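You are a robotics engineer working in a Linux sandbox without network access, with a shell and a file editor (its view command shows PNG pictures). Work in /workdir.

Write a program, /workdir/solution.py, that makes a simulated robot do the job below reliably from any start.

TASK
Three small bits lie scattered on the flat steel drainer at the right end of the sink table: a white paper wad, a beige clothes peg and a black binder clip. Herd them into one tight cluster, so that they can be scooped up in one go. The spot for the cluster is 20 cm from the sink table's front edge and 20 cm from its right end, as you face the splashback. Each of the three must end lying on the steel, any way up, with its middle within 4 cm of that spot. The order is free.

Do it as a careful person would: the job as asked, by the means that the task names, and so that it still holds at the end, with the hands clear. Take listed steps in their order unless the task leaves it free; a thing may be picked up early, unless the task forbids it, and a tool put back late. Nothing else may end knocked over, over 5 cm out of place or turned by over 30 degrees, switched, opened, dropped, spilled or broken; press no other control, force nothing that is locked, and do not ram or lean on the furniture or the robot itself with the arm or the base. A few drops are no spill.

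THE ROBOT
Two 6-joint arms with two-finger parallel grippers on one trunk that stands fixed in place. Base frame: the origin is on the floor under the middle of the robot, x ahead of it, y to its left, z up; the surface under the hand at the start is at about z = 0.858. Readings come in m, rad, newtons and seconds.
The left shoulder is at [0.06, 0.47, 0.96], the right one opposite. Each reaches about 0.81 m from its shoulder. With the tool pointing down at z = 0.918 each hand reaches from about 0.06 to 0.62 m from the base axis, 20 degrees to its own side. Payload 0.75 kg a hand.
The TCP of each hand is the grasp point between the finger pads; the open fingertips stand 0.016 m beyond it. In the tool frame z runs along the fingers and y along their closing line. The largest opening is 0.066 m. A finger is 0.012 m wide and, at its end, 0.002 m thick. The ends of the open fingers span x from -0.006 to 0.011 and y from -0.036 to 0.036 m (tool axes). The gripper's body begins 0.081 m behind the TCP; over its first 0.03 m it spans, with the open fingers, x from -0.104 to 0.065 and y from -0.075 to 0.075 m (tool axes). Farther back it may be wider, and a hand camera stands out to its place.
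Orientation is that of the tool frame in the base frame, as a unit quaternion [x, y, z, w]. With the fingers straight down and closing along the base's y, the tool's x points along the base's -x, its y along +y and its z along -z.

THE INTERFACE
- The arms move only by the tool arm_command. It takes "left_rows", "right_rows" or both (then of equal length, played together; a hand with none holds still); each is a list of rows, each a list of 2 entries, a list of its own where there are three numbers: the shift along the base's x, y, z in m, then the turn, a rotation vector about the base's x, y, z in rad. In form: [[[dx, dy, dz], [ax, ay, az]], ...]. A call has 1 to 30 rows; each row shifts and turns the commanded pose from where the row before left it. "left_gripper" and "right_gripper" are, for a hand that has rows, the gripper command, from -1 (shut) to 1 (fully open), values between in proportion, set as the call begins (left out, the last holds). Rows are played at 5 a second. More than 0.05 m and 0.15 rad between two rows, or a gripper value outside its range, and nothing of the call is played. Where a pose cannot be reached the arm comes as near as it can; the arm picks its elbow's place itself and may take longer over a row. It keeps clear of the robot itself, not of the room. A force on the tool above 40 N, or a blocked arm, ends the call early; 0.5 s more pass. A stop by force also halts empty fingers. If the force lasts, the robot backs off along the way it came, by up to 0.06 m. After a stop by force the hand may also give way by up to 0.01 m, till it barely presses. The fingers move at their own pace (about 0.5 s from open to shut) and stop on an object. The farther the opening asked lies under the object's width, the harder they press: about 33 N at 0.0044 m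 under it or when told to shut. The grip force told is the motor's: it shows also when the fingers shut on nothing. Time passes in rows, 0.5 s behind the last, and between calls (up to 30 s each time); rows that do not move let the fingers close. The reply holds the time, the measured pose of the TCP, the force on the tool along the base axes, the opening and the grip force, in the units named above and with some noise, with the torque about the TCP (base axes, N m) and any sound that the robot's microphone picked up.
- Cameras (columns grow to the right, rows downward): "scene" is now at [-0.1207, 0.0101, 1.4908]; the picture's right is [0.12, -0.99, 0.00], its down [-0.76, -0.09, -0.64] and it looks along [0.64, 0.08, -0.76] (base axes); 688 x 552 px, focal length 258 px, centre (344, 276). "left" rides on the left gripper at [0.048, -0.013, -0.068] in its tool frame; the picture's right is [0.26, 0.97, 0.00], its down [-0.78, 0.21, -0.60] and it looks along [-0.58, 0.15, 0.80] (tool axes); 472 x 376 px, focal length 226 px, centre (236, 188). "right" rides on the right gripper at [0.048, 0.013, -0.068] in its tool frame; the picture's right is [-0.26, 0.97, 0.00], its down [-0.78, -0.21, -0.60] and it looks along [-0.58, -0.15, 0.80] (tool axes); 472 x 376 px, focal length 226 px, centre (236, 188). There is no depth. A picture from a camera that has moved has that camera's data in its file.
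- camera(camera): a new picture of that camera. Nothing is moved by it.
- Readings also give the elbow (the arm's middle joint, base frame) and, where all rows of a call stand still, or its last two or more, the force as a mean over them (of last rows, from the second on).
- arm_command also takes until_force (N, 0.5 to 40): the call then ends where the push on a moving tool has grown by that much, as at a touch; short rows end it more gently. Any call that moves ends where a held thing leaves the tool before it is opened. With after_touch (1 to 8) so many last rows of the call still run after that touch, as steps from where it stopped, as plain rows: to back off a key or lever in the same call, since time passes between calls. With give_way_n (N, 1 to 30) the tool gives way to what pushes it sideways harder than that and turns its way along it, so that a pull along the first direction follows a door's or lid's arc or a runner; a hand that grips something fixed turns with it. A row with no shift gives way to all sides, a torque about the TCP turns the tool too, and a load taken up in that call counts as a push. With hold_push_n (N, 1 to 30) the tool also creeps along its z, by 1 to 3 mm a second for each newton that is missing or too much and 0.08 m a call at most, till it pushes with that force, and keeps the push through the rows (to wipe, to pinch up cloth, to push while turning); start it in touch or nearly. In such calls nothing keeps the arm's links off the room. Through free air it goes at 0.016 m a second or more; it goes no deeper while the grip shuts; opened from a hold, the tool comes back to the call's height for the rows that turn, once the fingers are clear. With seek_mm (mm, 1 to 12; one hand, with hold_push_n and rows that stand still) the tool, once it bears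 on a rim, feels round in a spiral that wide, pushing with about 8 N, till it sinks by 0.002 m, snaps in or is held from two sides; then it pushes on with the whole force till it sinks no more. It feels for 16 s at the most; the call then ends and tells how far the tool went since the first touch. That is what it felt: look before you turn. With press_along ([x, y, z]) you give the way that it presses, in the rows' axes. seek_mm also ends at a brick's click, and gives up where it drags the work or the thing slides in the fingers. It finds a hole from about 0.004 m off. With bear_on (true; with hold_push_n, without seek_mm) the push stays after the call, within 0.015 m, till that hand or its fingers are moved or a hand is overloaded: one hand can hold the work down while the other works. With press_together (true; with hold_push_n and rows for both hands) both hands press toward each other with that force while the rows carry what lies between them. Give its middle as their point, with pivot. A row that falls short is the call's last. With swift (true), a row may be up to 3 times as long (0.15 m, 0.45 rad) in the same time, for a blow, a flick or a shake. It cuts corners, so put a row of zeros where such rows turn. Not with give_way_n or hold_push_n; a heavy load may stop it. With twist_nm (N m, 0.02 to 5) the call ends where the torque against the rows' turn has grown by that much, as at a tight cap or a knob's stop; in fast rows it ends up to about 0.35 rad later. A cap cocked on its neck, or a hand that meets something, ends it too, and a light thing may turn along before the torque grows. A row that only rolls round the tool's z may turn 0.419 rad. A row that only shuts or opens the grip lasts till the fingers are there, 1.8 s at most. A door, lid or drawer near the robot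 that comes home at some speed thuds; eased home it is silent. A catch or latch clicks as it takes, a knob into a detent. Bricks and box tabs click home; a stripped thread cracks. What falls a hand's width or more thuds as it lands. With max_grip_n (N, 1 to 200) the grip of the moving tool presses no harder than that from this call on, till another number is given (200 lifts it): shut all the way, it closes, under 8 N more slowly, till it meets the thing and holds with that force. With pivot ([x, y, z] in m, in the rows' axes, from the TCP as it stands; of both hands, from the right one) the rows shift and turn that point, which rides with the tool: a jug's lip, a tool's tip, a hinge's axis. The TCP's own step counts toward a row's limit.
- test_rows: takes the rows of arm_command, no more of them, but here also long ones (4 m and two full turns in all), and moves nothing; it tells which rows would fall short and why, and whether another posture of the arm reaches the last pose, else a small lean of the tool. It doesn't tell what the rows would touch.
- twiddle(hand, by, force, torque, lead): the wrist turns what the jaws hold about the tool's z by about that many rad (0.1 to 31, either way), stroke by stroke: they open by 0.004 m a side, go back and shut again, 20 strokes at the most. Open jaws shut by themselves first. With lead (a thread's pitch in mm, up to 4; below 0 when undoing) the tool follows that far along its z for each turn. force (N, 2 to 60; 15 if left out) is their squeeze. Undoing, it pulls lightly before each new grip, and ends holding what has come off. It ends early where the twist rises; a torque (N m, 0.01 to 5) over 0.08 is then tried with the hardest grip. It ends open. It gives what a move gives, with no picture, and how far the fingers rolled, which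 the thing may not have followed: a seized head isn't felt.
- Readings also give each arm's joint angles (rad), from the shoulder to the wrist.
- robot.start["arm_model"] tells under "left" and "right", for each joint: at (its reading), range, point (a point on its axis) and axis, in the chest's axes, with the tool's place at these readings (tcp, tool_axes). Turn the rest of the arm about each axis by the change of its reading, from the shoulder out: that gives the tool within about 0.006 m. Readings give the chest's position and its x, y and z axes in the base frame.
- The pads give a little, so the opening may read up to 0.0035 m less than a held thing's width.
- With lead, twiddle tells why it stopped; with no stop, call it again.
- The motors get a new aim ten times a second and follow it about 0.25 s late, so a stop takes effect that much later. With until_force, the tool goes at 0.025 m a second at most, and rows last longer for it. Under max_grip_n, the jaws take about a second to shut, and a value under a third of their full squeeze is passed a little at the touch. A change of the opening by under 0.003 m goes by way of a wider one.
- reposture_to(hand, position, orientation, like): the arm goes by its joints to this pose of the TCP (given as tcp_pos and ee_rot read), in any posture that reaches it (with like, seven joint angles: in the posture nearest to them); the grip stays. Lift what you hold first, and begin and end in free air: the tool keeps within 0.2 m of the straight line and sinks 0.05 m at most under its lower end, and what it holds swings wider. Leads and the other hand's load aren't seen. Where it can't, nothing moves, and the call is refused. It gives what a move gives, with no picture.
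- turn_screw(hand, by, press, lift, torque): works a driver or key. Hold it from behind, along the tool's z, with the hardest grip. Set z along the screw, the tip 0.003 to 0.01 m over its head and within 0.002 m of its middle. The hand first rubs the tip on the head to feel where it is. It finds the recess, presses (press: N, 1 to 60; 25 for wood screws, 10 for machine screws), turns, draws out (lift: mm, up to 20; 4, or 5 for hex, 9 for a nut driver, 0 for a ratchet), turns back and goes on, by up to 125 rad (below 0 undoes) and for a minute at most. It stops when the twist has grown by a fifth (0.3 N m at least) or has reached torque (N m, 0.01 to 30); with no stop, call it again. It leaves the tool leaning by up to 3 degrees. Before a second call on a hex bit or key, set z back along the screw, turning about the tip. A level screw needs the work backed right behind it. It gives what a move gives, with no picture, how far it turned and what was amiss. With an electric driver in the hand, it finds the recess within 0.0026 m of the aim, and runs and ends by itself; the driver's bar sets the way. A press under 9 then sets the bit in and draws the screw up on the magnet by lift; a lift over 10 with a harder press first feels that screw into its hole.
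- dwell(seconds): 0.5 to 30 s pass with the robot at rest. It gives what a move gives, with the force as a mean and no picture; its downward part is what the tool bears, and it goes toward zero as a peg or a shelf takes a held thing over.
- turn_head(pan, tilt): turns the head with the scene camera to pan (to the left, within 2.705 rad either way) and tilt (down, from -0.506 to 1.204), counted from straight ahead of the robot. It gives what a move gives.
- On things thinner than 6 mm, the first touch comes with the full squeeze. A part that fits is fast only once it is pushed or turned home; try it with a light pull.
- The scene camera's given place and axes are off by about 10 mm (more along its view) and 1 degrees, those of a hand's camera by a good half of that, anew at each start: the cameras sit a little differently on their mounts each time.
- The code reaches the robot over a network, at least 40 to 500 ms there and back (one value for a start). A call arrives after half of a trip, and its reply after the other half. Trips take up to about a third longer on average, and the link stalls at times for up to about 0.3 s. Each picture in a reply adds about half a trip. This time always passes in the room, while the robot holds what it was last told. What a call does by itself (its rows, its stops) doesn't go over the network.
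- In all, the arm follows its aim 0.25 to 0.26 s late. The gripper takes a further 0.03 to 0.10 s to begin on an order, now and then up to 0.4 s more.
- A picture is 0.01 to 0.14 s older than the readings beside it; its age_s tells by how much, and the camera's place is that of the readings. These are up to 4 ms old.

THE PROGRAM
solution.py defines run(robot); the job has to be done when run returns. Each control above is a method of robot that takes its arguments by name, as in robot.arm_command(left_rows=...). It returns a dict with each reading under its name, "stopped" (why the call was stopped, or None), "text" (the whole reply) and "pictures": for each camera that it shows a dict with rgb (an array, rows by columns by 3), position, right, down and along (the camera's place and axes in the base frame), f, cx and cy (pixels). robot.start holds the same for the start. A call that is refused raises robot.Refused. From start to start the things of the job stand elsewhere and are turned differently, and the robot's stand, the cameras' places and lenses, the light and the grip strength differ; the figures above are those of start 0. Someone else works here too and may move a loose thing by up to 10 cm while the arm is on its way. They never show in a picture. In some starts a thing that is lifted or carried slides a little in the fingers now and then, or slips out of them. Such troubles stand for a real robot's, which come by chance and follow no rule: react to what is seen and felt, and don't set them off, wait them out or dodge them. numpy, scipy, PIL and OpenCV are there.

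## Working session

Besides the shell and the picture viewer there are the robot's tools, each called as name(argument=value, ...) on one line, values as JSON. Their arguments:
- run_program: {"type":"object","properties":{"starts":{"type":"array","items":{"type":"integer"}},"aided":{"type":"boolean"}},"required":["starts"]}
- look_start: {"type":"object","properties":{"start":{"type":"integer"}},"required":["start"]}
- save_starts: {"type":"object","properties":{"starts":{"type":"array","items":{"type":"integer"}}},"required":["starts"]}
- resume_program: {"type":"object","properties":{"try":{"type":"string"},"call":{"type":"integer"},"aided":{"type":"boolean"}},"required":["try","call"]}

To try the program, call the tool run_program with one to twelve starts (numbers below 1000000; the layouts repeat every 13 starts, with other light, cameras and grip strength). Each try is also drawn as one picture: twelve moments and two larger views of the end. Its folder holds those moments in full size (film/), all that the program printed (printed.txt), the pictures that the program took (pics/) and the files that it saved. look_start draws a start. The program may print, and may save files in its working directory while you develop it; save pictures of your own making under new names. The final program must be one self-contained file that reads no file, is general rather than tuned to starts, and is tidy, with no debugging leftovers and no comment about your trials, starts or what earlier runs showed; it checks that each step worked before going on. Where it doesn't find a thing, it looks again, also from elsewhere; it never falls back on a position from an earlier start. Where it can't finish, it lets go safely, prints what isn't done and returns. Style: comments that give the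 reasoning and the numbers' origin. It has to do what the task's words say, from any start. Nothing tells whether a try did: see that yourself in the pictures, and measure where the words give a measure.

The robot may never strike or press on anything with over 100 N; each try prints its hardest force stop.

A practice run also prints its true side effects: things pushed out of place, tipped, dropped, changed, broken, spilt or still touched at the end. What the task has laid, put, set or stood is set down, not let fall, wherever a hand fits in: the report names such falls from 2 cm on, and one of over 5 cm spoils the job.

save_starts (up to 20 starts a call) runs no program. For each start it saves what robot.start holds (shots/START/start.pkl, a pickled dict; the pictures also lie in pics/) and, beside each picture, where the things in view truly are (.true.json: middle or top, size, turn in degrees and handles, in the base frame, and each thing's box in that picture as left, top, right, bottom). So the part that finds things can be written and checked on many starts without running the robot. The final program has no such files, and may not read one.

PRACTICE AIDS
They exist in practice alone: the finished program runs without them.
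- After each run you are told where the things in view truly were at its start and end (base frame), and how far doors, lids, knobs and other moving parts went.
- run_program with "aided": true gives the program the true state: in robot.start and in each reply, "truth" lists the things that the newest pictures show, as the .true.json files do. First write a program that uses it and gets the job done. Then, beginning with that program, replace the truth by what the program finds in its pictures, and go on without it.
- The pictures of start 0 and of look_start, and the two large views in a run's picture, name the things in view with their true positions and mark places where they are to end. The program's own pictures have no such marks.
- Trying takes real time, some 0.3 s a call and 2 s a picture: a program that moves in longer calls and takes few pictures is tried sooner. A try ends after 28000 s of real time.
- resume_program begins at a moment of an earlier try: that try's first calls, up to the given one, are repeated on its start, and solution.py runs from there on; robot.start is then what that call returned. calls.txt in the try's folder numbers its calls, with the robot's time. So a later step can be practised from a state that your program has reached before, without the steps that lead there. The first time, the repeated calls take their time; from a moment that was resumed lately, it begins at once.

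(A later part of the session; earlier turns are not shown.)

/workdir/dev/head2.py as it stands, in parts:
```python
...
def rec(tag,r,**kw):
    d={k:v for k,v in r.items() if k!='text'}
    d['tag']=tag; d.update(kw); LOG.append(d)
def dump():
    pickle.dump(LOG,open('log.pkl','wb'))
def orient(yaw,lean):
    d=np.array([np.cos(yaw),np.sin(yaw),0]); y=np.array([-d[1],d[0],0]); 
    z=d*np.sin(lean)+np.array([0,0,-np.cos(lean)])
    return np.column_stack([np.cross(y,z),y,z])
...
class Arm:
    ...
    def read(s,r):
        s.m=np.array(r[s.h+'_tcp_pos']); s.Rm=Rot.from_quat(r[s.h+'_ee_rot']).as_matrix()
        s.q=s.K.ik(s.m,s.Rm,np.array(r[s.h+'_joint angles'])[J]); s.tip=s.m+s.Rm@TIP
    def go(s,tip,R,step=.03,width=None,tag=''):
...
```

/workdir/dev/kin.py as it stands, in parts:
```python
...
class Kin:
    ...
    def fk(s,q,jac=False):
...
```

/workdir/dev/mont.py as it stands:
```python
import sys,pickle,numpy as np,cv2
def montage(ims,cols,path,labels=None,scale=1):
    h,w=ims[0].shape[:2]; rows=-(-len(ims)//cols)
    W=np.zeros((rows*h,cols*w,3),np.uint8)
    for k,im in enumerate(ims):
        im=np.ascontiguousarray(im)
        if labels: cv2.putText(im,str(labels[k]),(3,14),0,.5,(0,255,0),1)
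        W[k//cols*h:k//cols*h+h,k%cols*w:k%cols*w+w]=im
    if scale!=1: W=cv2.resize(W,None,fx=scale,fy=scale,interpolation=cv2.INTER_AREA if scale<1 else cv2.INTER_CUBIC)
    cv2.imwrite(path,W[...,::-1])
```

View /workdir/pics/v.png

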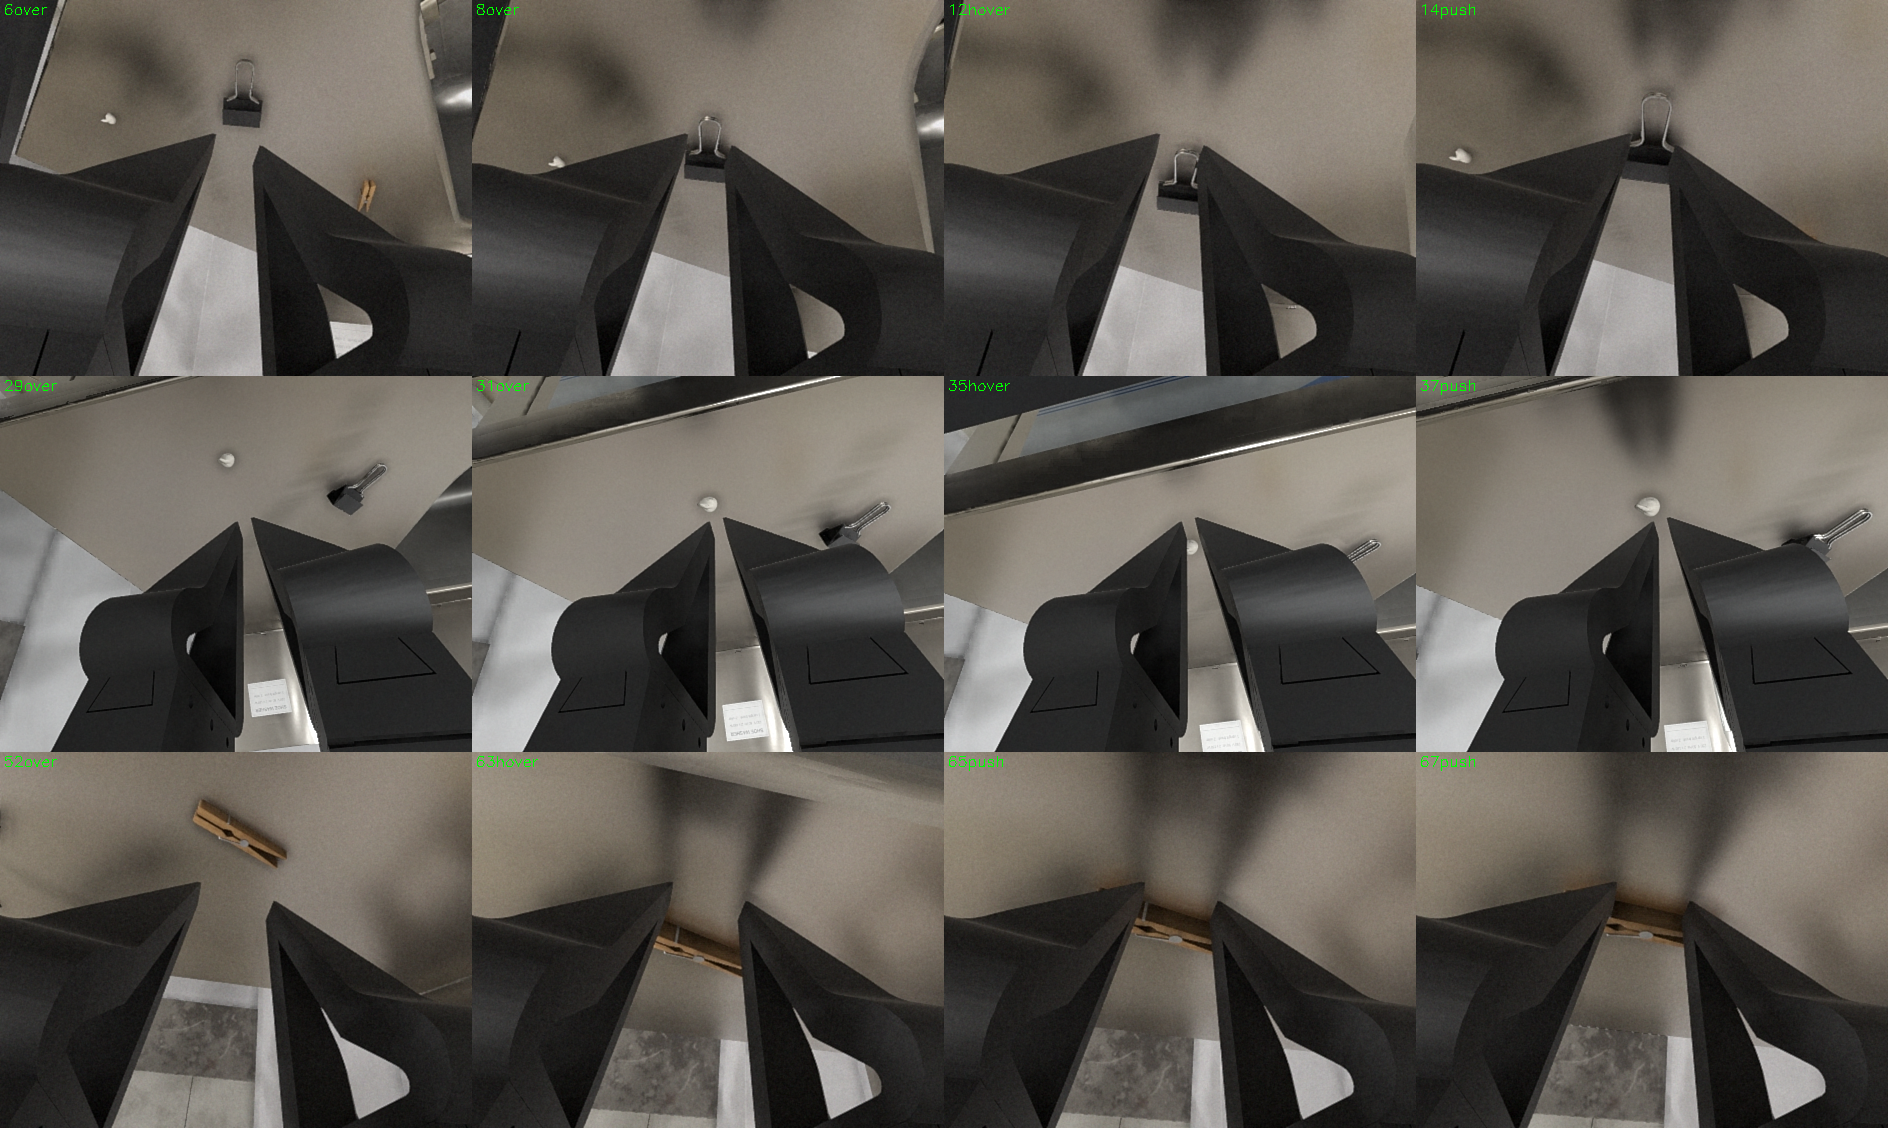

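```bash
cd /workdir; cat > dev/a2.py <<'E'
import sys,pickle; sys.path.insert(0,'dev')
from kin import *
from mont import *
np.set_printoptions(suppress=True,linewidth=200)
L=pickle.load(open('runs/004_start1/log.pkl','rb'))
def proj(p,X):
    d=np.array(X)-p['position']; z=d@p['along']
    return np.array([p['cx']+p['f']*(d@p['right'])/z,p['cy']+p['f']*(d@p['down'])/z]),z
for i,r in enumerate(L):
    if r.get('cam') not in('left','right'): continue
    p=r['pictures'][r['cam']]
    for t in r['truth']:
        if t['name'] in('paper wad','clothes peg','binder clip') and 'box' in t:
            b=t['box']; u,z=proj(p,t['centre']); c=np.array([b[0]+b[2],b[1]+b[3]])/2
            if i<45 and t['name']!='clothes peg' or i>45: print(i,r['cam'],r['tag'],t['name'],u.round(0),(c-u).round(1),'dist %.3f'%z,'mm',((c-u)*z/p['f']*1000).round(1))
print(L[6].keys(), L[6]['pictures']['left'].keys())
for i,r in enumerate(L):
    if 'qc' in r and r['tag'] in('park','over','pre','push','up','back') and i<68:
        print(r['hand'][0],r['tag'],((r['q']-r['qc'])*1000).round(0),np.sign(r['dq']),(r['dq']*1000).round(0),r['q'].round(2))
E
python3 dev/a2.py
```

```text
dict_keys(['stopped', 'taken', 'truth', 'pictures', 'tag', 'cam']) dict_keys(['position', 'right', 'down', 'along', 'f', 'cx', 'cy', 'age_s', 'rgb'])
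r park [  0.  19. -27.   2.   9.  -4.] [-1. -1.  1.  1.  1. -1.] [-49. -63.  33.   0.  29. -49.] [ 0.66 -0.18  1.62  0.01  1.68  0.64]
l park [  4.  12. -17.   5.   5.   1.] [-1. -1.  1.  1.  1. -1.] [-99. -45.  21.   0.  23. -99.] [ 0.2  -0.39  1.81  0.03  1.69  0.19]
l over [ -9. -22.  15.  19.  11. -12.] [ 1.  1. -1. -1. -1. -1.] [ 39.  68. -30.  -5. -64. -42.] [ 1.    0.02  1.9  -0.03  0.87  0.05]
l over [ -7. -27.   8.  17.  11. -22.] [ 1.  1.  1. -1. -1.  1.] [  0.  45.  43.  -3. -82.  20.] [ 1.    0.08  2.01 -0.04  0.7   0.09]
l pre [ -4. -26.   6.  22.   7. -25.] [-1.  1.  1. -1. -1.  1.] [ -1.  32.  10.  -1. -41.   4.] [ 0.99  0.13  2.04 -0.04  0.62  0.09]
l push [ -2. -19.  18.  25.  -1. -21.] [-1.  1. -1. -1.  1.  1.] [ -1.  14. -21.  -5.   7.   0.] [ 0.99  0.21  1.91 -0.03  0.67  0.08]
l push [-10. -20.  27.  21. -14. -14.] [ 1.  1. -1. -1.  1. -1.] [  1.  15. -22.  -0.   8.  -1.] [ 0.99  0.29  1.79 -0.03  0.7   0.04]
l push [ -1. -15.  23.  14. -12. -17.] [-1.  1. -1.  1.  1.  1.] [ -0.  16. -26.   0.  11.   4.] [0.98 0.38 1.65 0.01 0.75 0.07]
l push [ -8. -12.  18.  21.  -4. -13.] [ 1.  1. -1. -1.  1. -1.] [  1.  16. -27.  -5.  12.  -2.] [ 0.99  0.48  1.5  -0.02  0.82  0.03]
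l push [ -0. -13.  23.  14.  -7. -21.] [-1.  1. -1.  1.  1.  1.] [ -0.  17. -30.   0.  13.   5.] [0.97 0.57 1.34 0.01 0.88 0.06]
l back [ -8.  31.   9.  18.   0. -14.] [ 1. -1.  1. -1. -1.  1.] [  3. -16.  25. -12.  -9.   2.] [ 0.98  0.52  1.43 -0.02  0.85  0.07]
l up [-5. 31. 20. 14. -9. -7.] [ 1. -1. -1.  1.  1. -1.] [  0. -11. -67.   1.  76.  -3.] [0.99 0.45 1.22 0.02 1.13 0.03]
l park [ 2. 14. -5. 11.  6. -4.] [-1. -1. -1. -1.  1. -1.] [-97. -18. -10.  -7.  50. -34.] [ 0.2  -0.38  1.8  -0.01  1.7   0.18]
r over [ -2. -19.  19.  -1.   5.  -3.] [ 1.  1. -1. -1. -1.  1.] [ 45.  75. -53. -42. -14.  57.] [ 1.35  0.28  1.55 -0.37  1.21  1.38]
r over [  7. -22.   4.  -5.   2.  -0.] [-1.  1.  1. -1. -1.  1.] [ -3.  35.  40.  -2. -66.  20.] [ 1.34  0.33  1.65 -0.4   1.07  1.44]
r pre [  0. -26.   9. -14.   4.   3.] [ 1.  1.  1.  1. -1.  1.] [  1.  25.  12.   5. -29.   5.] [ 1.34  0.36  1.69 -0.39  1.01  1.48]
r push [  7. -22.  26.  -8.  -5.  12.] [-1.  1. -1.  1.  1. -1.] [-12.   6. -11.   2.   1. -17.] [ 1.27  0.39  1.63 -0.37  1.01  1.37]
r push [  6. -23.  29.  -8.  -7.   4.] [-1.  1. -1.  1.  1. -1.] [-10.   9. -13.   0.   1. -11.] [ 1.21  0.43  1.58 -0.39  1.01  1.29]
r push [  4. -20.  26.  -6. -12.  -2.] [-1.  1. -1.  1.  1. -1.] [-11.  12. -18.   6.   3. -11.] [ 1.15  0.47  1.5  -0.34  1.02  1.21]
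r push [  3. -23.  29.  -5. -12.  -3.] [-1.  1. -1.  1.  1. -1.] [ -8.  10. -17.   0.   5.  -8.] [ 1.09  0.52  1.42 -0.33  1.03  1.14]
r push [  4. -22.  31.  -1. -17.   1.] [-1.  1. -1.  1.  1. -1.] [ -8.  12. -20.   0.   6.  -8.] [ 1.04  0.58  1.32 -0.31  1.05  1.07]
r back [ -3.  18.  15.   1. -11.  -7.] [ 1. -1.  1. -1.  1.  1.] [10. -6. 10. -9.  2. 17.] [ 1.07  0.55  1.37 -0.35  1.05  1.14]
r up [  5.  19.  34.  -7. -21.   5.] [-1. -1. -1.  1.  1. -1.] [ -1.  -6. -71.  11.  74. -25.] [ 1.07  0.48  1.17 -0.28  1.3   1.02]
r park [  7.  19. -27.  -0.   6.   7.] [-1. -1.  1.  1.  1. -1.] [-60. -47.  14.  21.  61. -49.] [ 0.67 -0.18  1.62  0.02  1.68  0.66]
l over [-8.  7. -9. 10. 21.  4.] [ 1.  1. -1.  1.  1. -1.] [   7.  125. -195.   18.   75.  -69.] [ 0.49  0.8   0.7   0.35  1.53 -1.19]
l over [ -4.  31. -15.  20.  38.  -1.] [-1. -1.  1. -1. -1. -1.] [ -0.  -1.  80. -10. -85. -16.] [ 0.49  0.78  0.87  0.33  1.38 -1.25]
l pre [ -7.  11. -36.  11.  48.   3.] [ 1.  1.  1.  1. -1. -1.] [  0.   8.  29.   3. -46.  -1.] [ 0.48  0.82  0.91  0.37  1.32 -1.27]
l push [-7. -0.  3. 18. 17. -4.] [ 1.  1. -1. -1.  1.  1.] [  8.  11. -22.  -4.   5.  10.] [ 0.53  0.87  0.85  0.33  1.3  -1.19]
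l push [-10.   3.  -4.  17.  21.  -6.] [ 1.  1. -1. -1.  1.  1.] [  8.  13. -26.  -2.   6.   9.] [ 0.57  0.94  0.71  0.31  1.35 -1.13]
```

```bash
cd /workdir; cat > dev/a3.py <<'E'
import sys,pickle; sys.path.insert(0,'dev')
from kin import *
from mont import *
np.set_printoptions(suppress=True,linewidth=200)
L=pickle.load(open('runs/004_start1/log.pkl','rb'))
def proj(p,X):
    d=np.array(X)-p['position']; z=d@p['along']
    return np.array([p['cx']+p['f']*(d@p['right'])/z,p['cy']+p['f']*(d@p['down'])/z]),z
ims=[];lab=[]
for i in (0,6,8,29,31,37,52,63):
    r=L[i]; h=r.get('cam','left'); p=r['pictures'][h]; im=p['rgb'].copy()
    m=[x for x in L[:i+1] if h+'_tcp_pos' in x][-1]
    R=Rot.from_quat(m[h+'_ee_rot']).as_matrix(); t=np.array(m[h+'_tcp_pos']); w=m[h+'_width']
    print(i,'cam in tool',(R.T@(p['position']-t)).round(4),(R.T@p['along']).round(3))
    for X in ([.257,-.042,.863],[.318,.081,.866],[.539,.104,.863]):
        u,z=proj(p,X); cv2.drawMarker(im,tuple(int(v) for v in u),(255,0,0),0,9)
    for x in np.arange(.2,.9,.01):
        for X in ([x,-.23,.858],[.2,x-.43,.858]):
            u,z=proj(p,X)
            if z>0.02: cv2.circle(im,tuple(int(v) for v in u),1,(255,255,0),-1)
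    for sy in (-1,1):
        for x in(-.006,.006):
            u,z=proj(p,t+R@[x,sy*w/2,.016]); cv2.circle(im,tuple(int(v) for v in u),2,(0,255,255),-1)
    ims.append(im); lab.append(i)
montage(ims,4,'pics/v.png',lab)
E
python3 dev/a3.py
```

```text
0 cam in tool [ 0.0476 -0.0122 -0.0671] [-0.577  0.155  0.802]
6 cam in tool [ 0.0479 -0.0131 -0.0669] [-0.579  0.152  0.801]
8 cam in tool [ 0.0485 -0.0129 -0.0668] [-0.577  0.153  0.802]
29 cam in tool [ 0.0479  0.014  -0.0662] [-0.58  -0.152  0.801]
31 cam in tool [ 0.048   0.0127 -0.0663] [-0.577 -0.152  0.802]
37 cam in tool [ 0.0475  0.0136 -0.0667] [-0.578 -0.154  0.802]
52 cam in tool [ 0.0484 -0.0129 -0.0674] [-0.577  0.152  0.802]
63 cam in tool [ 0.0484 -0.0128 -0.0672] [-0.576  0.154  0.803]
```

View /workdir/pics/v.png

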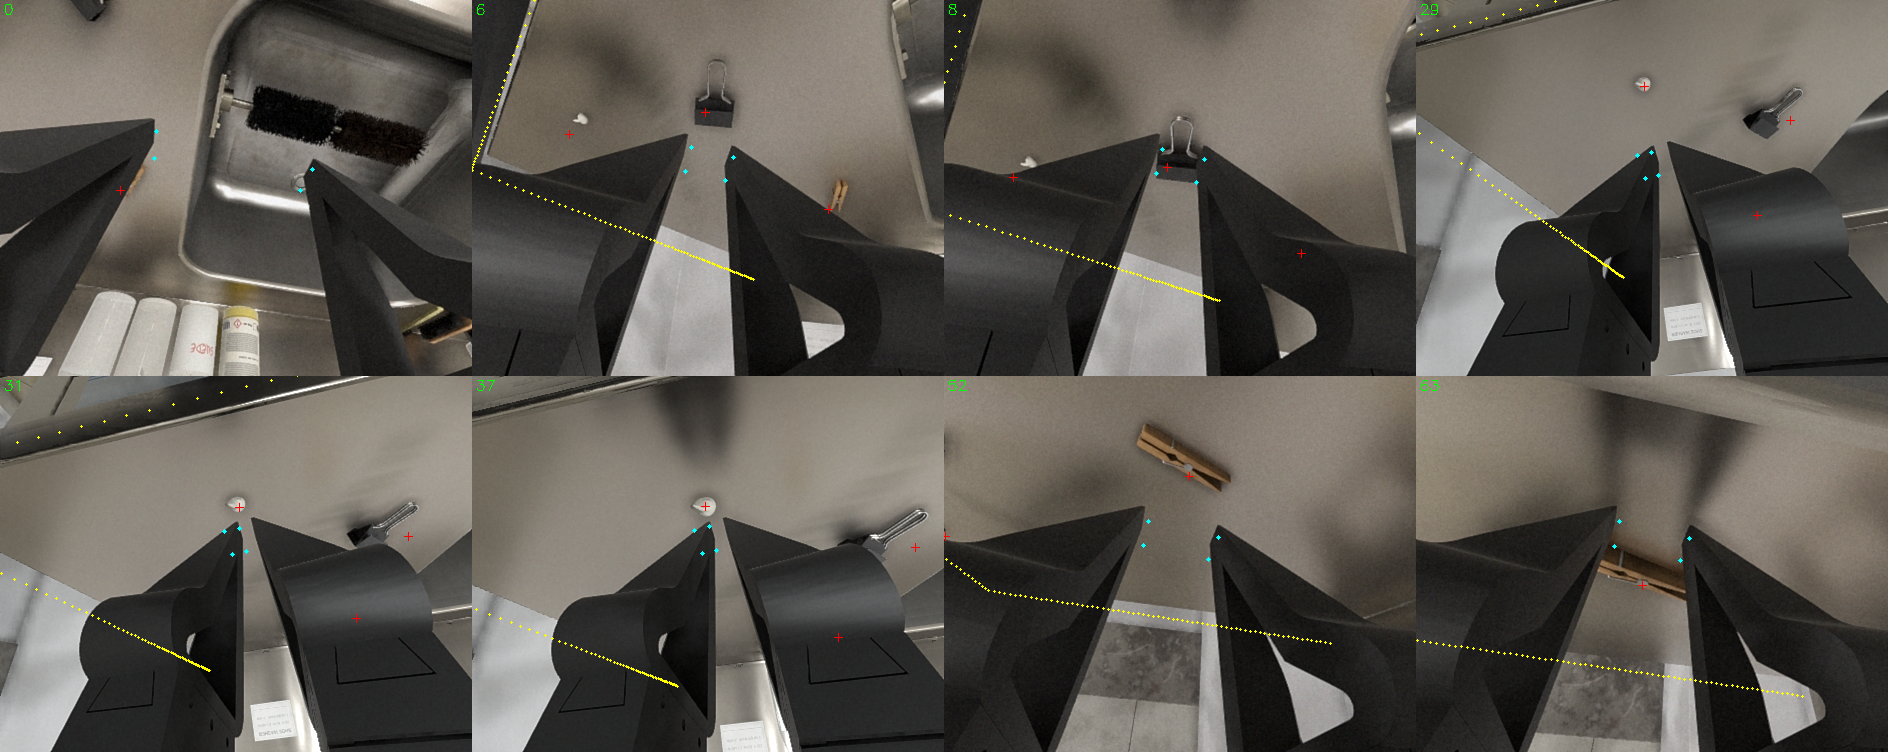

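```bash
cd /workdir; cat > dev/a4.py <<'E'
import sys,pickle; sys.path.insert(0,'dev')
from kin import *
from mont import *
np.set_printoptions(suppress=True,linewidth=200)
L=pickle.load(open('runs/004_start1/log.pkl','rb'))
def crop(i,x,y,s=60):
    r=L[i]; im=r['pictures'][r['cam']]['rgb']; im=cv2.copyMakeBorder(im,s,s,s,s,0)
    return cv2.resize(np.clip(im[y:y+2*s,x:x+2*s]*1.4,0,255).astype(np.uint8),(400,400),interpolation=cv2.INTER_CUBIC)
ims=[crop(6,242,95),crop(29,355,110),crop(31,385,145),crop(37,415,155),crop(37,232,130,30),crop(8,85,160,30),crop(52,240,85),crop(14,240,130)]
montage(ims,4,'pics/v.png')
for r in L[62:]:
    if 'qc' in r: print(r['tag'],r['q'].round(2),r['qc'].round(2),r['left_joint angles'])
def rect(p,x0,x1,y0,y1,s=.001,z=.858):
    X,Y=np.meshgrid(np.arange(x1,x0,-s),np.arange(y1,y0,-s),indexing='ij')
    d=np.stack([X,Y,np.full_like(X,z)],-1)-p['position']; zz=d@p['along']
    return cv2.remap(p['rgb'],(p['cx']-.5+p['f']*(d@p['right'])/zz).astype('f4'),(p['cy']-.5+p['f']*(d@p['down'])/zz).astype('f4'),cv2.INTER_CUBIC)
ims=[]
for run in ('003_start0','004_start1'):
    p=[r for r in pickle.load(open(f'runs/{run}/log.pkl','rb')) if r['tag'] in('survey','scene')][0]['pictures']['scene']
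    im=rect(p,.15,1.0,-.3,.5)
    for x in np.arange(.2,1,.1):
        for y in np.arange(-.23,.5,.1): cv2.circle(im,(round((.5-y)*1000),round((1-x)*1000)),2,(0,255,0),-1)
    ims.append(im)
montage(ims,2,'pics/v2.png')
E
python3 dev/a4.py
```

```text
hover [ 0.49  0.81  0.96  0.35  1.26 -1.25] [ 0.49  0.78  0.97  0.34  1.24 -1.24] [0.485, 0.812, 0.0, 0.962, 0.346, 1.262, -1.253]
push [ 0.53  0.87  0.85  0.33  1.3  -1.19] [ 0.54  0.87  0.85  0.31  1.28 -1.18] [0.529, 0.869, 0.0, 0.852, 0.326, 1.3, -1.189]
push [ 0.57  0.94  0.71  0.31  1.35 -1.13] [ 0.58  0.94  0.72  0.3   1.33 -1.12] [0.567, 0.941, 0.0, 0.716, 0.314, 1.347, -1.129]
push [ 0.61  1.05  0.51  0.3   1.43 -1.06] [ 0.62  1.03  0.54  0.29  1.4  -1.06] [0.606, 1.044, 0.0, 0.515, 0.3, 1.429, -1.065]
push [ 0.63  1.16  0.21  0.29  1.54 -0.98] [ 0.65  1.23  0.14  0.27  1.58 -0.96] [0.634, 1.161, 0.0, 0.22, 0.288, 1.541, -0.977]
push [ 0.64  1.19  0.2   0.28  1.56 -0.98] [ 0.69  1.08  0.48  0.26  1.4  -0.98] [0.641, 1.178, 0.0, 0.218, 0.284, 1.552, -0.99]
back [ 0.63  1.18  0.23  0.29  1.55 -1.  ] [ 0.67  1.21  0.2   0.3   1.54 -0.95] [0.63, 1.192, 0.0, 0.204, 0.29, 1.564, -0.998]
up [ 0.6   1.15  0.2   0.27  1.57 -1.02] [ 0.67  1.01  0.2   0.26  1.68 -0.92] [0.604, 1.134, 0.0, 0.229, 0.272, 1.557, -1.021]
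park [ 0.58  1.13  0.26  0.27  1.51 -1.05] [ 0.2  -0.4   1.83 -0.02  1.69  0.22] [0.581, 1.148, 0.0, 0.223, 0.267, 1.531, -1.047]
```

View /workdir/pics/v.png

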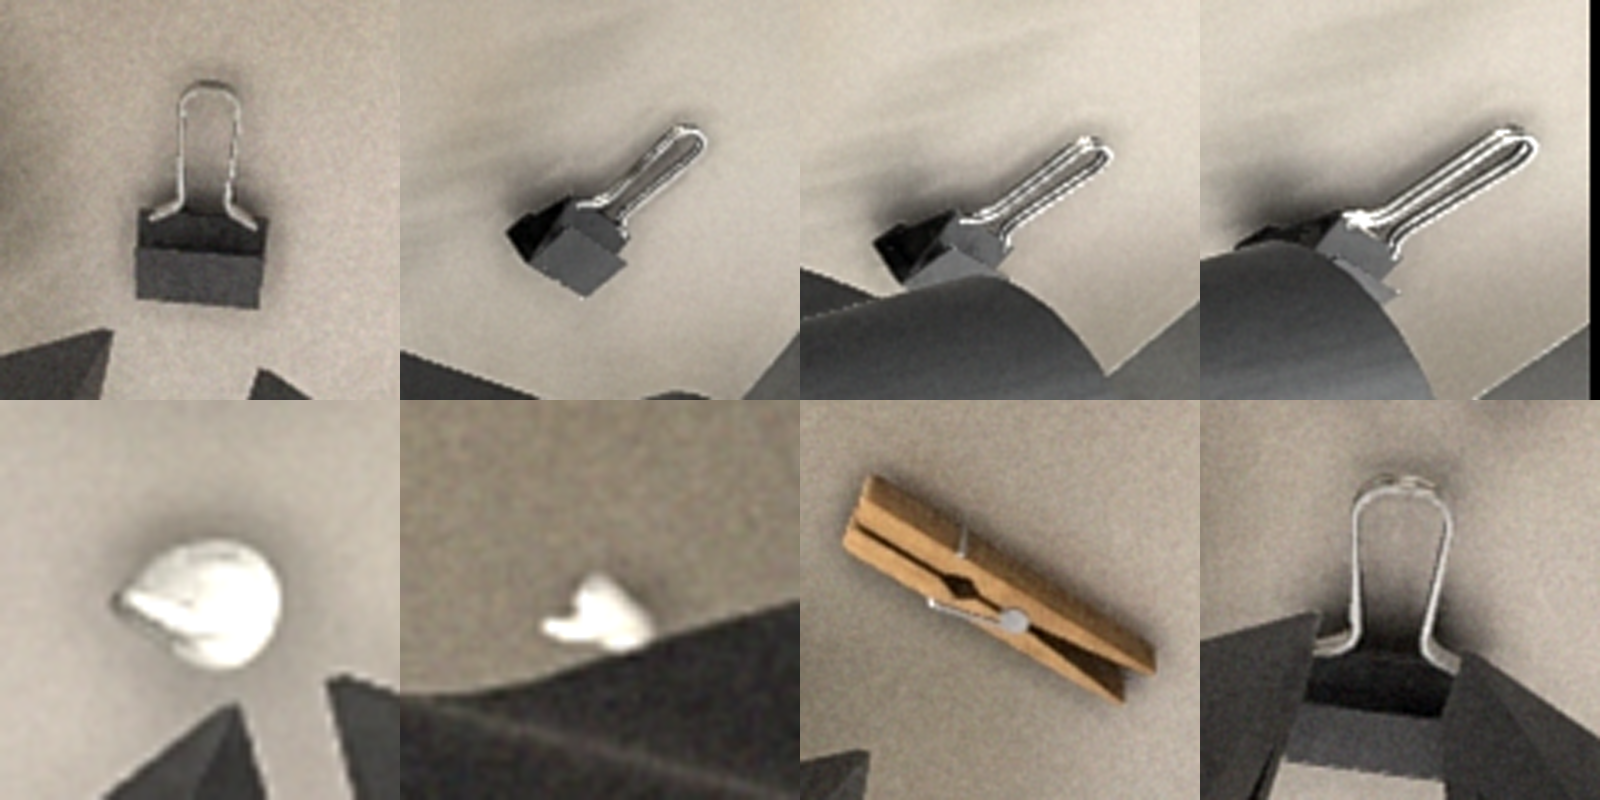

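View /workdir/pics/v2.png

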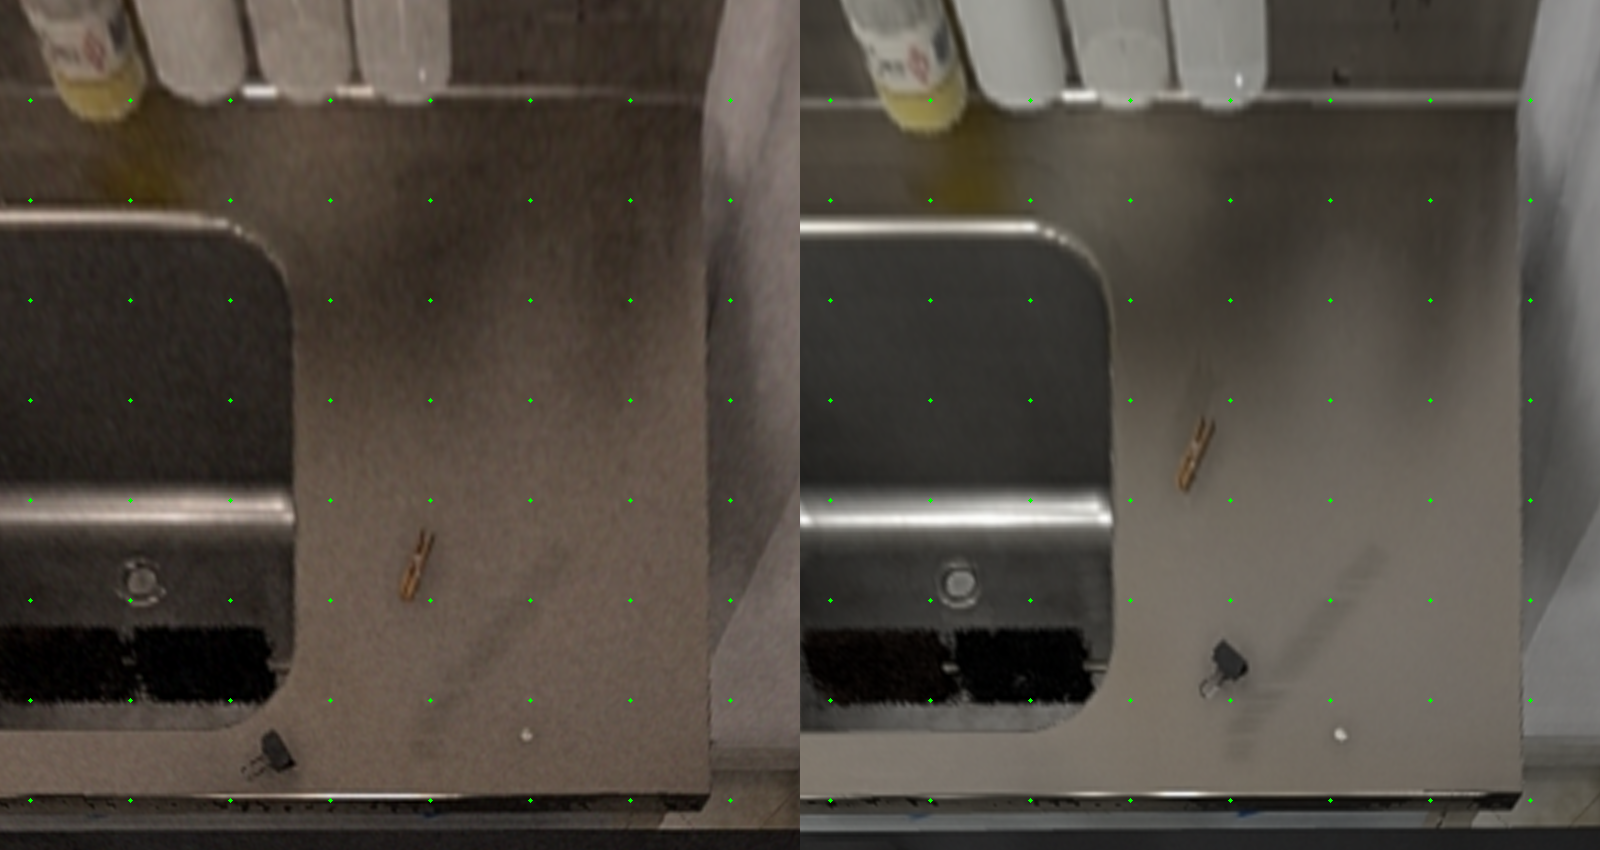

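```bash
cd /workdir; cat > dev/e3.py <<'E'
def jgo(A,qc,n,tag,**kw):
    rows=[];q0=A.qc.copy()
    for k in range(1,n+1):
        p,Rc=A.K.fk(q0+(qc-q0)*k/n)
        rows.append([list(p-A.p),list(Rot.from_matrix(Rc@A.R.T).as_rotvec())]); A.p=p;A.R=Rc
    A.qc=qc.copy()
    r=A.r.arm_command(**{A.h+'_rows':rows}); A.read(r)
    rec(tag,r,hand=A.h,q=A.q,qc=A.qc,dq=qc-q0,n=n,**kw)
def run(robot):
    rec('start',robot.start)
    L=Arm(robot,'left'); R=Arm(robot,'right')
    R.go([.30,-.28,1.08],orient(0,0),tag='park')
    L.go([.30,.42,1.08],orient(0,0),tag='park')
    for A,sg in((L,1),(R,-1)):
        for rad,lean in((.38,10),(.5,15),(.6,20),(.66,28)):
            a=-sg*np.radians(52); 
            A.go([.06+rad*np.cos(a),sg*.47+rad*np.sin(a),.95],orient(a,np.radians(lean)),width=.02,tag='go')
            q0=A.qc.copy()
            for pat in ([1,1,1,1,1,1],[1,-1,1,1,-1,-1]):
                pat=np.array(pat)
                for amp,n in((.05,5),(0,5),(-.05,5),(0,5),(.05,2),(-.05,15)):
                    jgo(A,q0+pat*amp,n,'id',rad=rad)
        A.go([.3,.42 if A is L else -.28,1.08],orient(0,0),tag='park')
    dump()
E
cat dev/kin.py dev/head2.py dev/e3.py > solution.py
```

```text
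(no output)
```

run_program(starts=[2,3], aided=true)

```text
start 2: the program ran to its end; ended at 219 s after 108 calls; force stops 0; side effects: none; picture: runs/005_start2/film.png
truly, at the start (base frame, m): paper wad middle [0.307, -0.042, 0.862], turned -108.0 degrees; drainer top [0.59, -0.02, 0.858], turned -90.0 degrees; clothes peg middle [0.516, 0.095, 0.863], turned 137.0 degrees; binder clip middle [0.271, 0.13, 0.866], turned 27.0 degrees; roller brush middle [0.485, 0.429, 0.712], turned to 0.0 degrees (shut 0.0, open 360.0)
truly, at the end (base frame, m): paper wad middle [0.307, -0.042, 0.862], turned -108.0 degrees; drainer top [0.59, -0.02, 0.858], turned -90.0 degrees; clothes peg middle [0.516, 0.095, 0.863], turned 137.0 degrees; binder clip middle [0.271, 0.13, 0.866], turned 27.0 degrees; roller brush middle [0.485, 0.429, 0.712], turned to 0.0 degrees (shut 0.0, open 360.0)
truly, parts that move: roller brush turns from 0 (shut) to 360 (open) degrees: 0 at the start, 0 to 0 on the way, 0 at the end
park right t2.0 [ 0.3  -0.28  1.08] err [-3.   3.6  7.7] F [10.5, 8.0, 5.2] 
park left t4.8 [0.3  0.42 1.08] err [-2.  -2.   9.7] F [12.1, -2.7, 6.4] 
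go left t7.7 [0.294  0.1706 0.95  ] err [4.5 2.1 2.6] F [-6.7, 10.1, -2.1] 
go left t33.0 [0.3678 0.076  0.95  ] err [-6.9 -3.8 -0.2] F [-8.4, 12.8, -3.3] 
go left t58.4 [ 0.4294 -0.0028  0.95  ] err [-4.5 -4.2 -1.9] F [-13.9, 18.8, -4.9] 
go left t83.4 [ 0.4663 -0.0501  0.95  ] err [-6.  -6.5 -2.4] F [-16.2, 21.4, -3.3] 
park left t111.8 [0.3  0.42 1.08] err [2.8 1.6 8.9] F [2.1, -1.8, -7.2] 
go right t114.7 [ 0.294  -0.1706  0.95  ] err [-5.6  3.3  3.2] F [1.4, 0.6, 6.7] 
go right t140.3 [ 0.3678 -0.076   0.95  ] err [-4.7  2.3  2.4] F [-8.3, -12.4, -1.5] 
go right t165.6 [0.4294 0.0028 0.95  ] err [-8.2  2.7 -1.3] F [-13.2, -17.8, -3.8] 
go right t191.1 [0.4663 0.0501 0.95  ] err [1.6 3.4 0.4] F [-16.9, -22.8, -5.1] 
park right t218.5 [ 0.3  -0.28  1.08] err [0.7 2.1 6.5] F [10.7, 9.2, 5.7]

start 3: the program ran to its end; ended at 211 s after 108 calls; force stops 0; side effects: none; picture: runs/005_start3/film.png
truly, at the start (base frame, m): drainer top [0.54, -0.02, 0.858], turned -90.0 degrees; clothes peg middle [0.448, 0.125, 0.863], turned 96.0 degrees; binder clip middle [0.271, 0.134, 0.866], turned 100.0 degrees
truly, at the end (base frame, m): drainer top [0.54, -0.02, 0.858], turned -90.0 degrees; clothes peg middle [0.448, 0.125, 0.863], turned 96.0 degrees; binder clip middle [0.271, 0.134, 0.866], turned 100.0 degrees; roller brush middle [0.435, 0.429, 0.712], turned to 0.0 degrees (shut 0.0, open 360.0)
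truly, parts that move: roller brush turns from 0 (shut) to 360 (open) degrees: 0 at the start, 0 to 0 on the way, 0 at the end
park right t2.2 [ 0.3  -0.28  1.08] err [0.4 2.2 9. ] F [9.0, 7.5, 4.8] 
park left t4.9 [0.3  0.42 1.08] err [-2.1 -3.   5.5] F [10.9, -2.2, 7.8] 
go left t7.8 [0.294  0.1706 0.95  ] err [1.  2.2 5.4] F [-6.9, 9.8, -1.3] 
go left t32.1 [0.3678 0.076  0.95  ] err [-5.4 -2.2  0.7] F [-8.6, 11.4, -2.2] 
go left t56.6 [ 0.4294 -0.0028  0.95  ] err [-5.5 -1.5 -1.6] F [-13.5, 17.2, -4.5] 
go left t81.1 [ 0.4663 -0.0501  0.95  ] err [-7.3 -1.5 -4. ] F [-14.9, 21.0, -4.1] 
park left t108.2 [0.3  0.42 1.08] err [0.1 4.8 7.8] F [1.4, -1.3, -7.1] 
go right t111.1 [ 0.294  -0.1706  0.95  ] err [-5.3  2.   3.6] F [2.2, 1.5, 7.1] 
go right t135.6 [ 0.3678 -0.076   0.95  ] err [-4.8  4.7  3.3] F [-9.6, -12.4, -2.0] 
go right t159.8 [0.4294 0.0028 0.95  ] err [-6.   4.3 -1.3] F [-13.6, -18.8, -4.8] 
go right t184.2 [0.4663 0.0501 0.95  ] err [-6.4  4.2 -1.7] F [-17.3, -21.6, -3.5] 
park right t210.8 [ 0.3  -0.28  1.08] err [-0.8  0.2  9.2] F [9.0, 7.5, 4.2]
```

```bash
cd /workdir; cat > dev/a5.py <<'E'
import sys,pickle; sys.path.insert(0,'dev')
from kin import *
np.set_printoptions(suppress=True,linewidth=200)
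for run in('005_start2','005_start3'):
  L=pickle.load(open(f'runs/{run}/log.pkl','rb'))
  for h in('left','right'):
    for rad in(.38,.5,.6,.66):
        S=[r for r in L if r['tag']=='id' and r['hand']==h and r['rad']==rad]
        E=np.array([r['q']-r['qc'] for r in S])*1000; D=np.array([np.sign(r['dq']) for r in S])
        up=np.array([E[D[:,j]>0,j].mean() for j in range(6)]); dn=np.array([E[D[:,j]<0,j].mean() for j in range(6)])
        sd=np.array([np.r_[E[D[:,j]>0,j]-up[j],E[D[:,j]<0,j]-dn[j]].std() for j in range(6)])
        print(run[-1],h[0],rad,'mid',((up+dn)/2).round(0),'half',((dn-up)/2).round(0),'sd',sd.round(0))
        if run=='005_start2' and h=='left' and rad==.5: print(np.c_[E.round(0),D])
E
python3 dev/a5.py
```

```text
2 l 0.38 mid [ -9.   0.   2.  19.   7. -20.] half [ 3. 19.  7.  4.  5.  2.] sd [4. 4. 3. 5. 3. 5.]
2 l 0.5 mid [ -8.   7.   9.  18.  -0. -17.] half [ 3. 22.  6.  4.  7.  3.] sd [2. 2. 4. 3. 2. 4.]
[[ -9. -18.   8.  10. -11. -15.   1.   1.   1.   1.   1.   1.]
 [ -5.  25.  16.  23.   7. -14.  -1.  -1.  -1.  -1.  -1.  -1.]
 [ -3.  32.  10.  22.   7. -16.  -1.  -1.  -1.  -1.  -1.  -1.]
 [-14. -16.   1.  21.  -4. -26.   1.   1.   1.   1.   1.   1.]
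 [ -8. -17.   8.  11.  -9. -15.   1.   1.   1.   1.   1.   1.]
 [ -6.  31.  10.  25.   8. -19.  -1.  -1.  -1.  -1.  -1.  -1.]
 [-10.  26.   0.  15.   1. -16.   1.   0.   1.   1.   0.   0.]
 [ -4. -13.  18.  24.  -5. -22.  -1.   1.  -1.  -1.   1.   1.]
 [ -5. -15.  16.  19.  -5. -20.  -1.   1.  -1.  -1.   1.   1.]
 [ -9.  28.   0.  13.   4.  -8.   1.  -1.   1.   1.  -1.  -1.]
 [-12.  28.  -2.  15.   9. -13.   1.  -1.   1.   1.  -1.  -1.]
 [ -4. -13.  17.  20.  -9. -18.  -1.   1.  -1.  -1.   1.   1.]]
2 l 0.6 mid [ -5.  10.  15.  18.  -7. -11.] half [ 2. 24.  9.  5.  4.  4.] sd [2. 2. 4. 3. 4. 4.]
2 l 0.66 mid [ -5.  10.  23.  20. -14. -15.] half [ 3. 26.  2.  4.  6.  5.] sd [ 2.  8. 15.  3.  8.  3.]
2 r 0.38 mid [-12.  -1.  -2.  23.  16. -22.] half [ 3. 18.  8.  4.  5. -0.] sd [3. 4. 5. 2. 1. 6.]
2 r 0.5 mid [ -7.   8.   6.  22.   6. -16.] half [ 3. 21.  5.  4.  5.  3.] sd [2. 2. 3. 3. 2. 4.]
2 r 0.6 mid [ -7.  16.   3.  21.   7. -13.] half [ 2. 23.  8.  5.  6.  1.] sd [ 1.  4. 10.  2.  6.  3.]
2 r 0.66 mid [ -6.  15.   9.  25.   4. -14.] half [ 2. 25.  7.  4.  8.  1.] sd [ 2.  6. 10.  3.  6.  5.]
3 l 0.38 mid [ -7.  -1.   3.  16.  11. -17.] half [ 4. 17.  7.  3.  5.  3.] sd [2. 3. 3. 2. 3. 2.]
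3 l 0.5 mid [ -6.   8.   8.  16.   4. -14.] half [ 2. 22.  6.  4.  7.  3.] sd [1. 2. 6. 1. 4. 4.]
3 l 0.6 mid [ -5.   9.  18.  17.  -2. -11.] half [ 2. 24.  7.  2.  8.  2.] sd [1. 3. 8. 2. 5. 2.]
3 l 0.66 mid [ -5.   7.  29.  18.  -8. -13.] half [ 1. 23.  5.  6.  5.  2.] sd [1. 3. 8. 3. 5. 3.]
3 r 0.38 mid [-10.  -2.  -4.  21.  17. -18.] half [ 3. 18.  7.  4.  7.  2.] sd [2. 3. 4. 3. 3. 4.]
3 r 0.5 mid [ -8.   7.   2.  22.  10. -16.] half [ 3. 22.  7.  3.  6.  3.] sd [2. 2. 4. 4. 2. 4.]
3 r 0.6 mid [ -6.  15.   1.  21.   9. -13.] half [ 1. 24.  3.  5.  8. -0.] sd [2. 4. 6. 3. 4. 4.]
3 r 0.66 mid [ -5.  19.  -0.  21.   9. -11.] half [ 2. 26.  3.  5. 11.  3.] sd [ 1.  8. 17.  2.  8.  2.]
```

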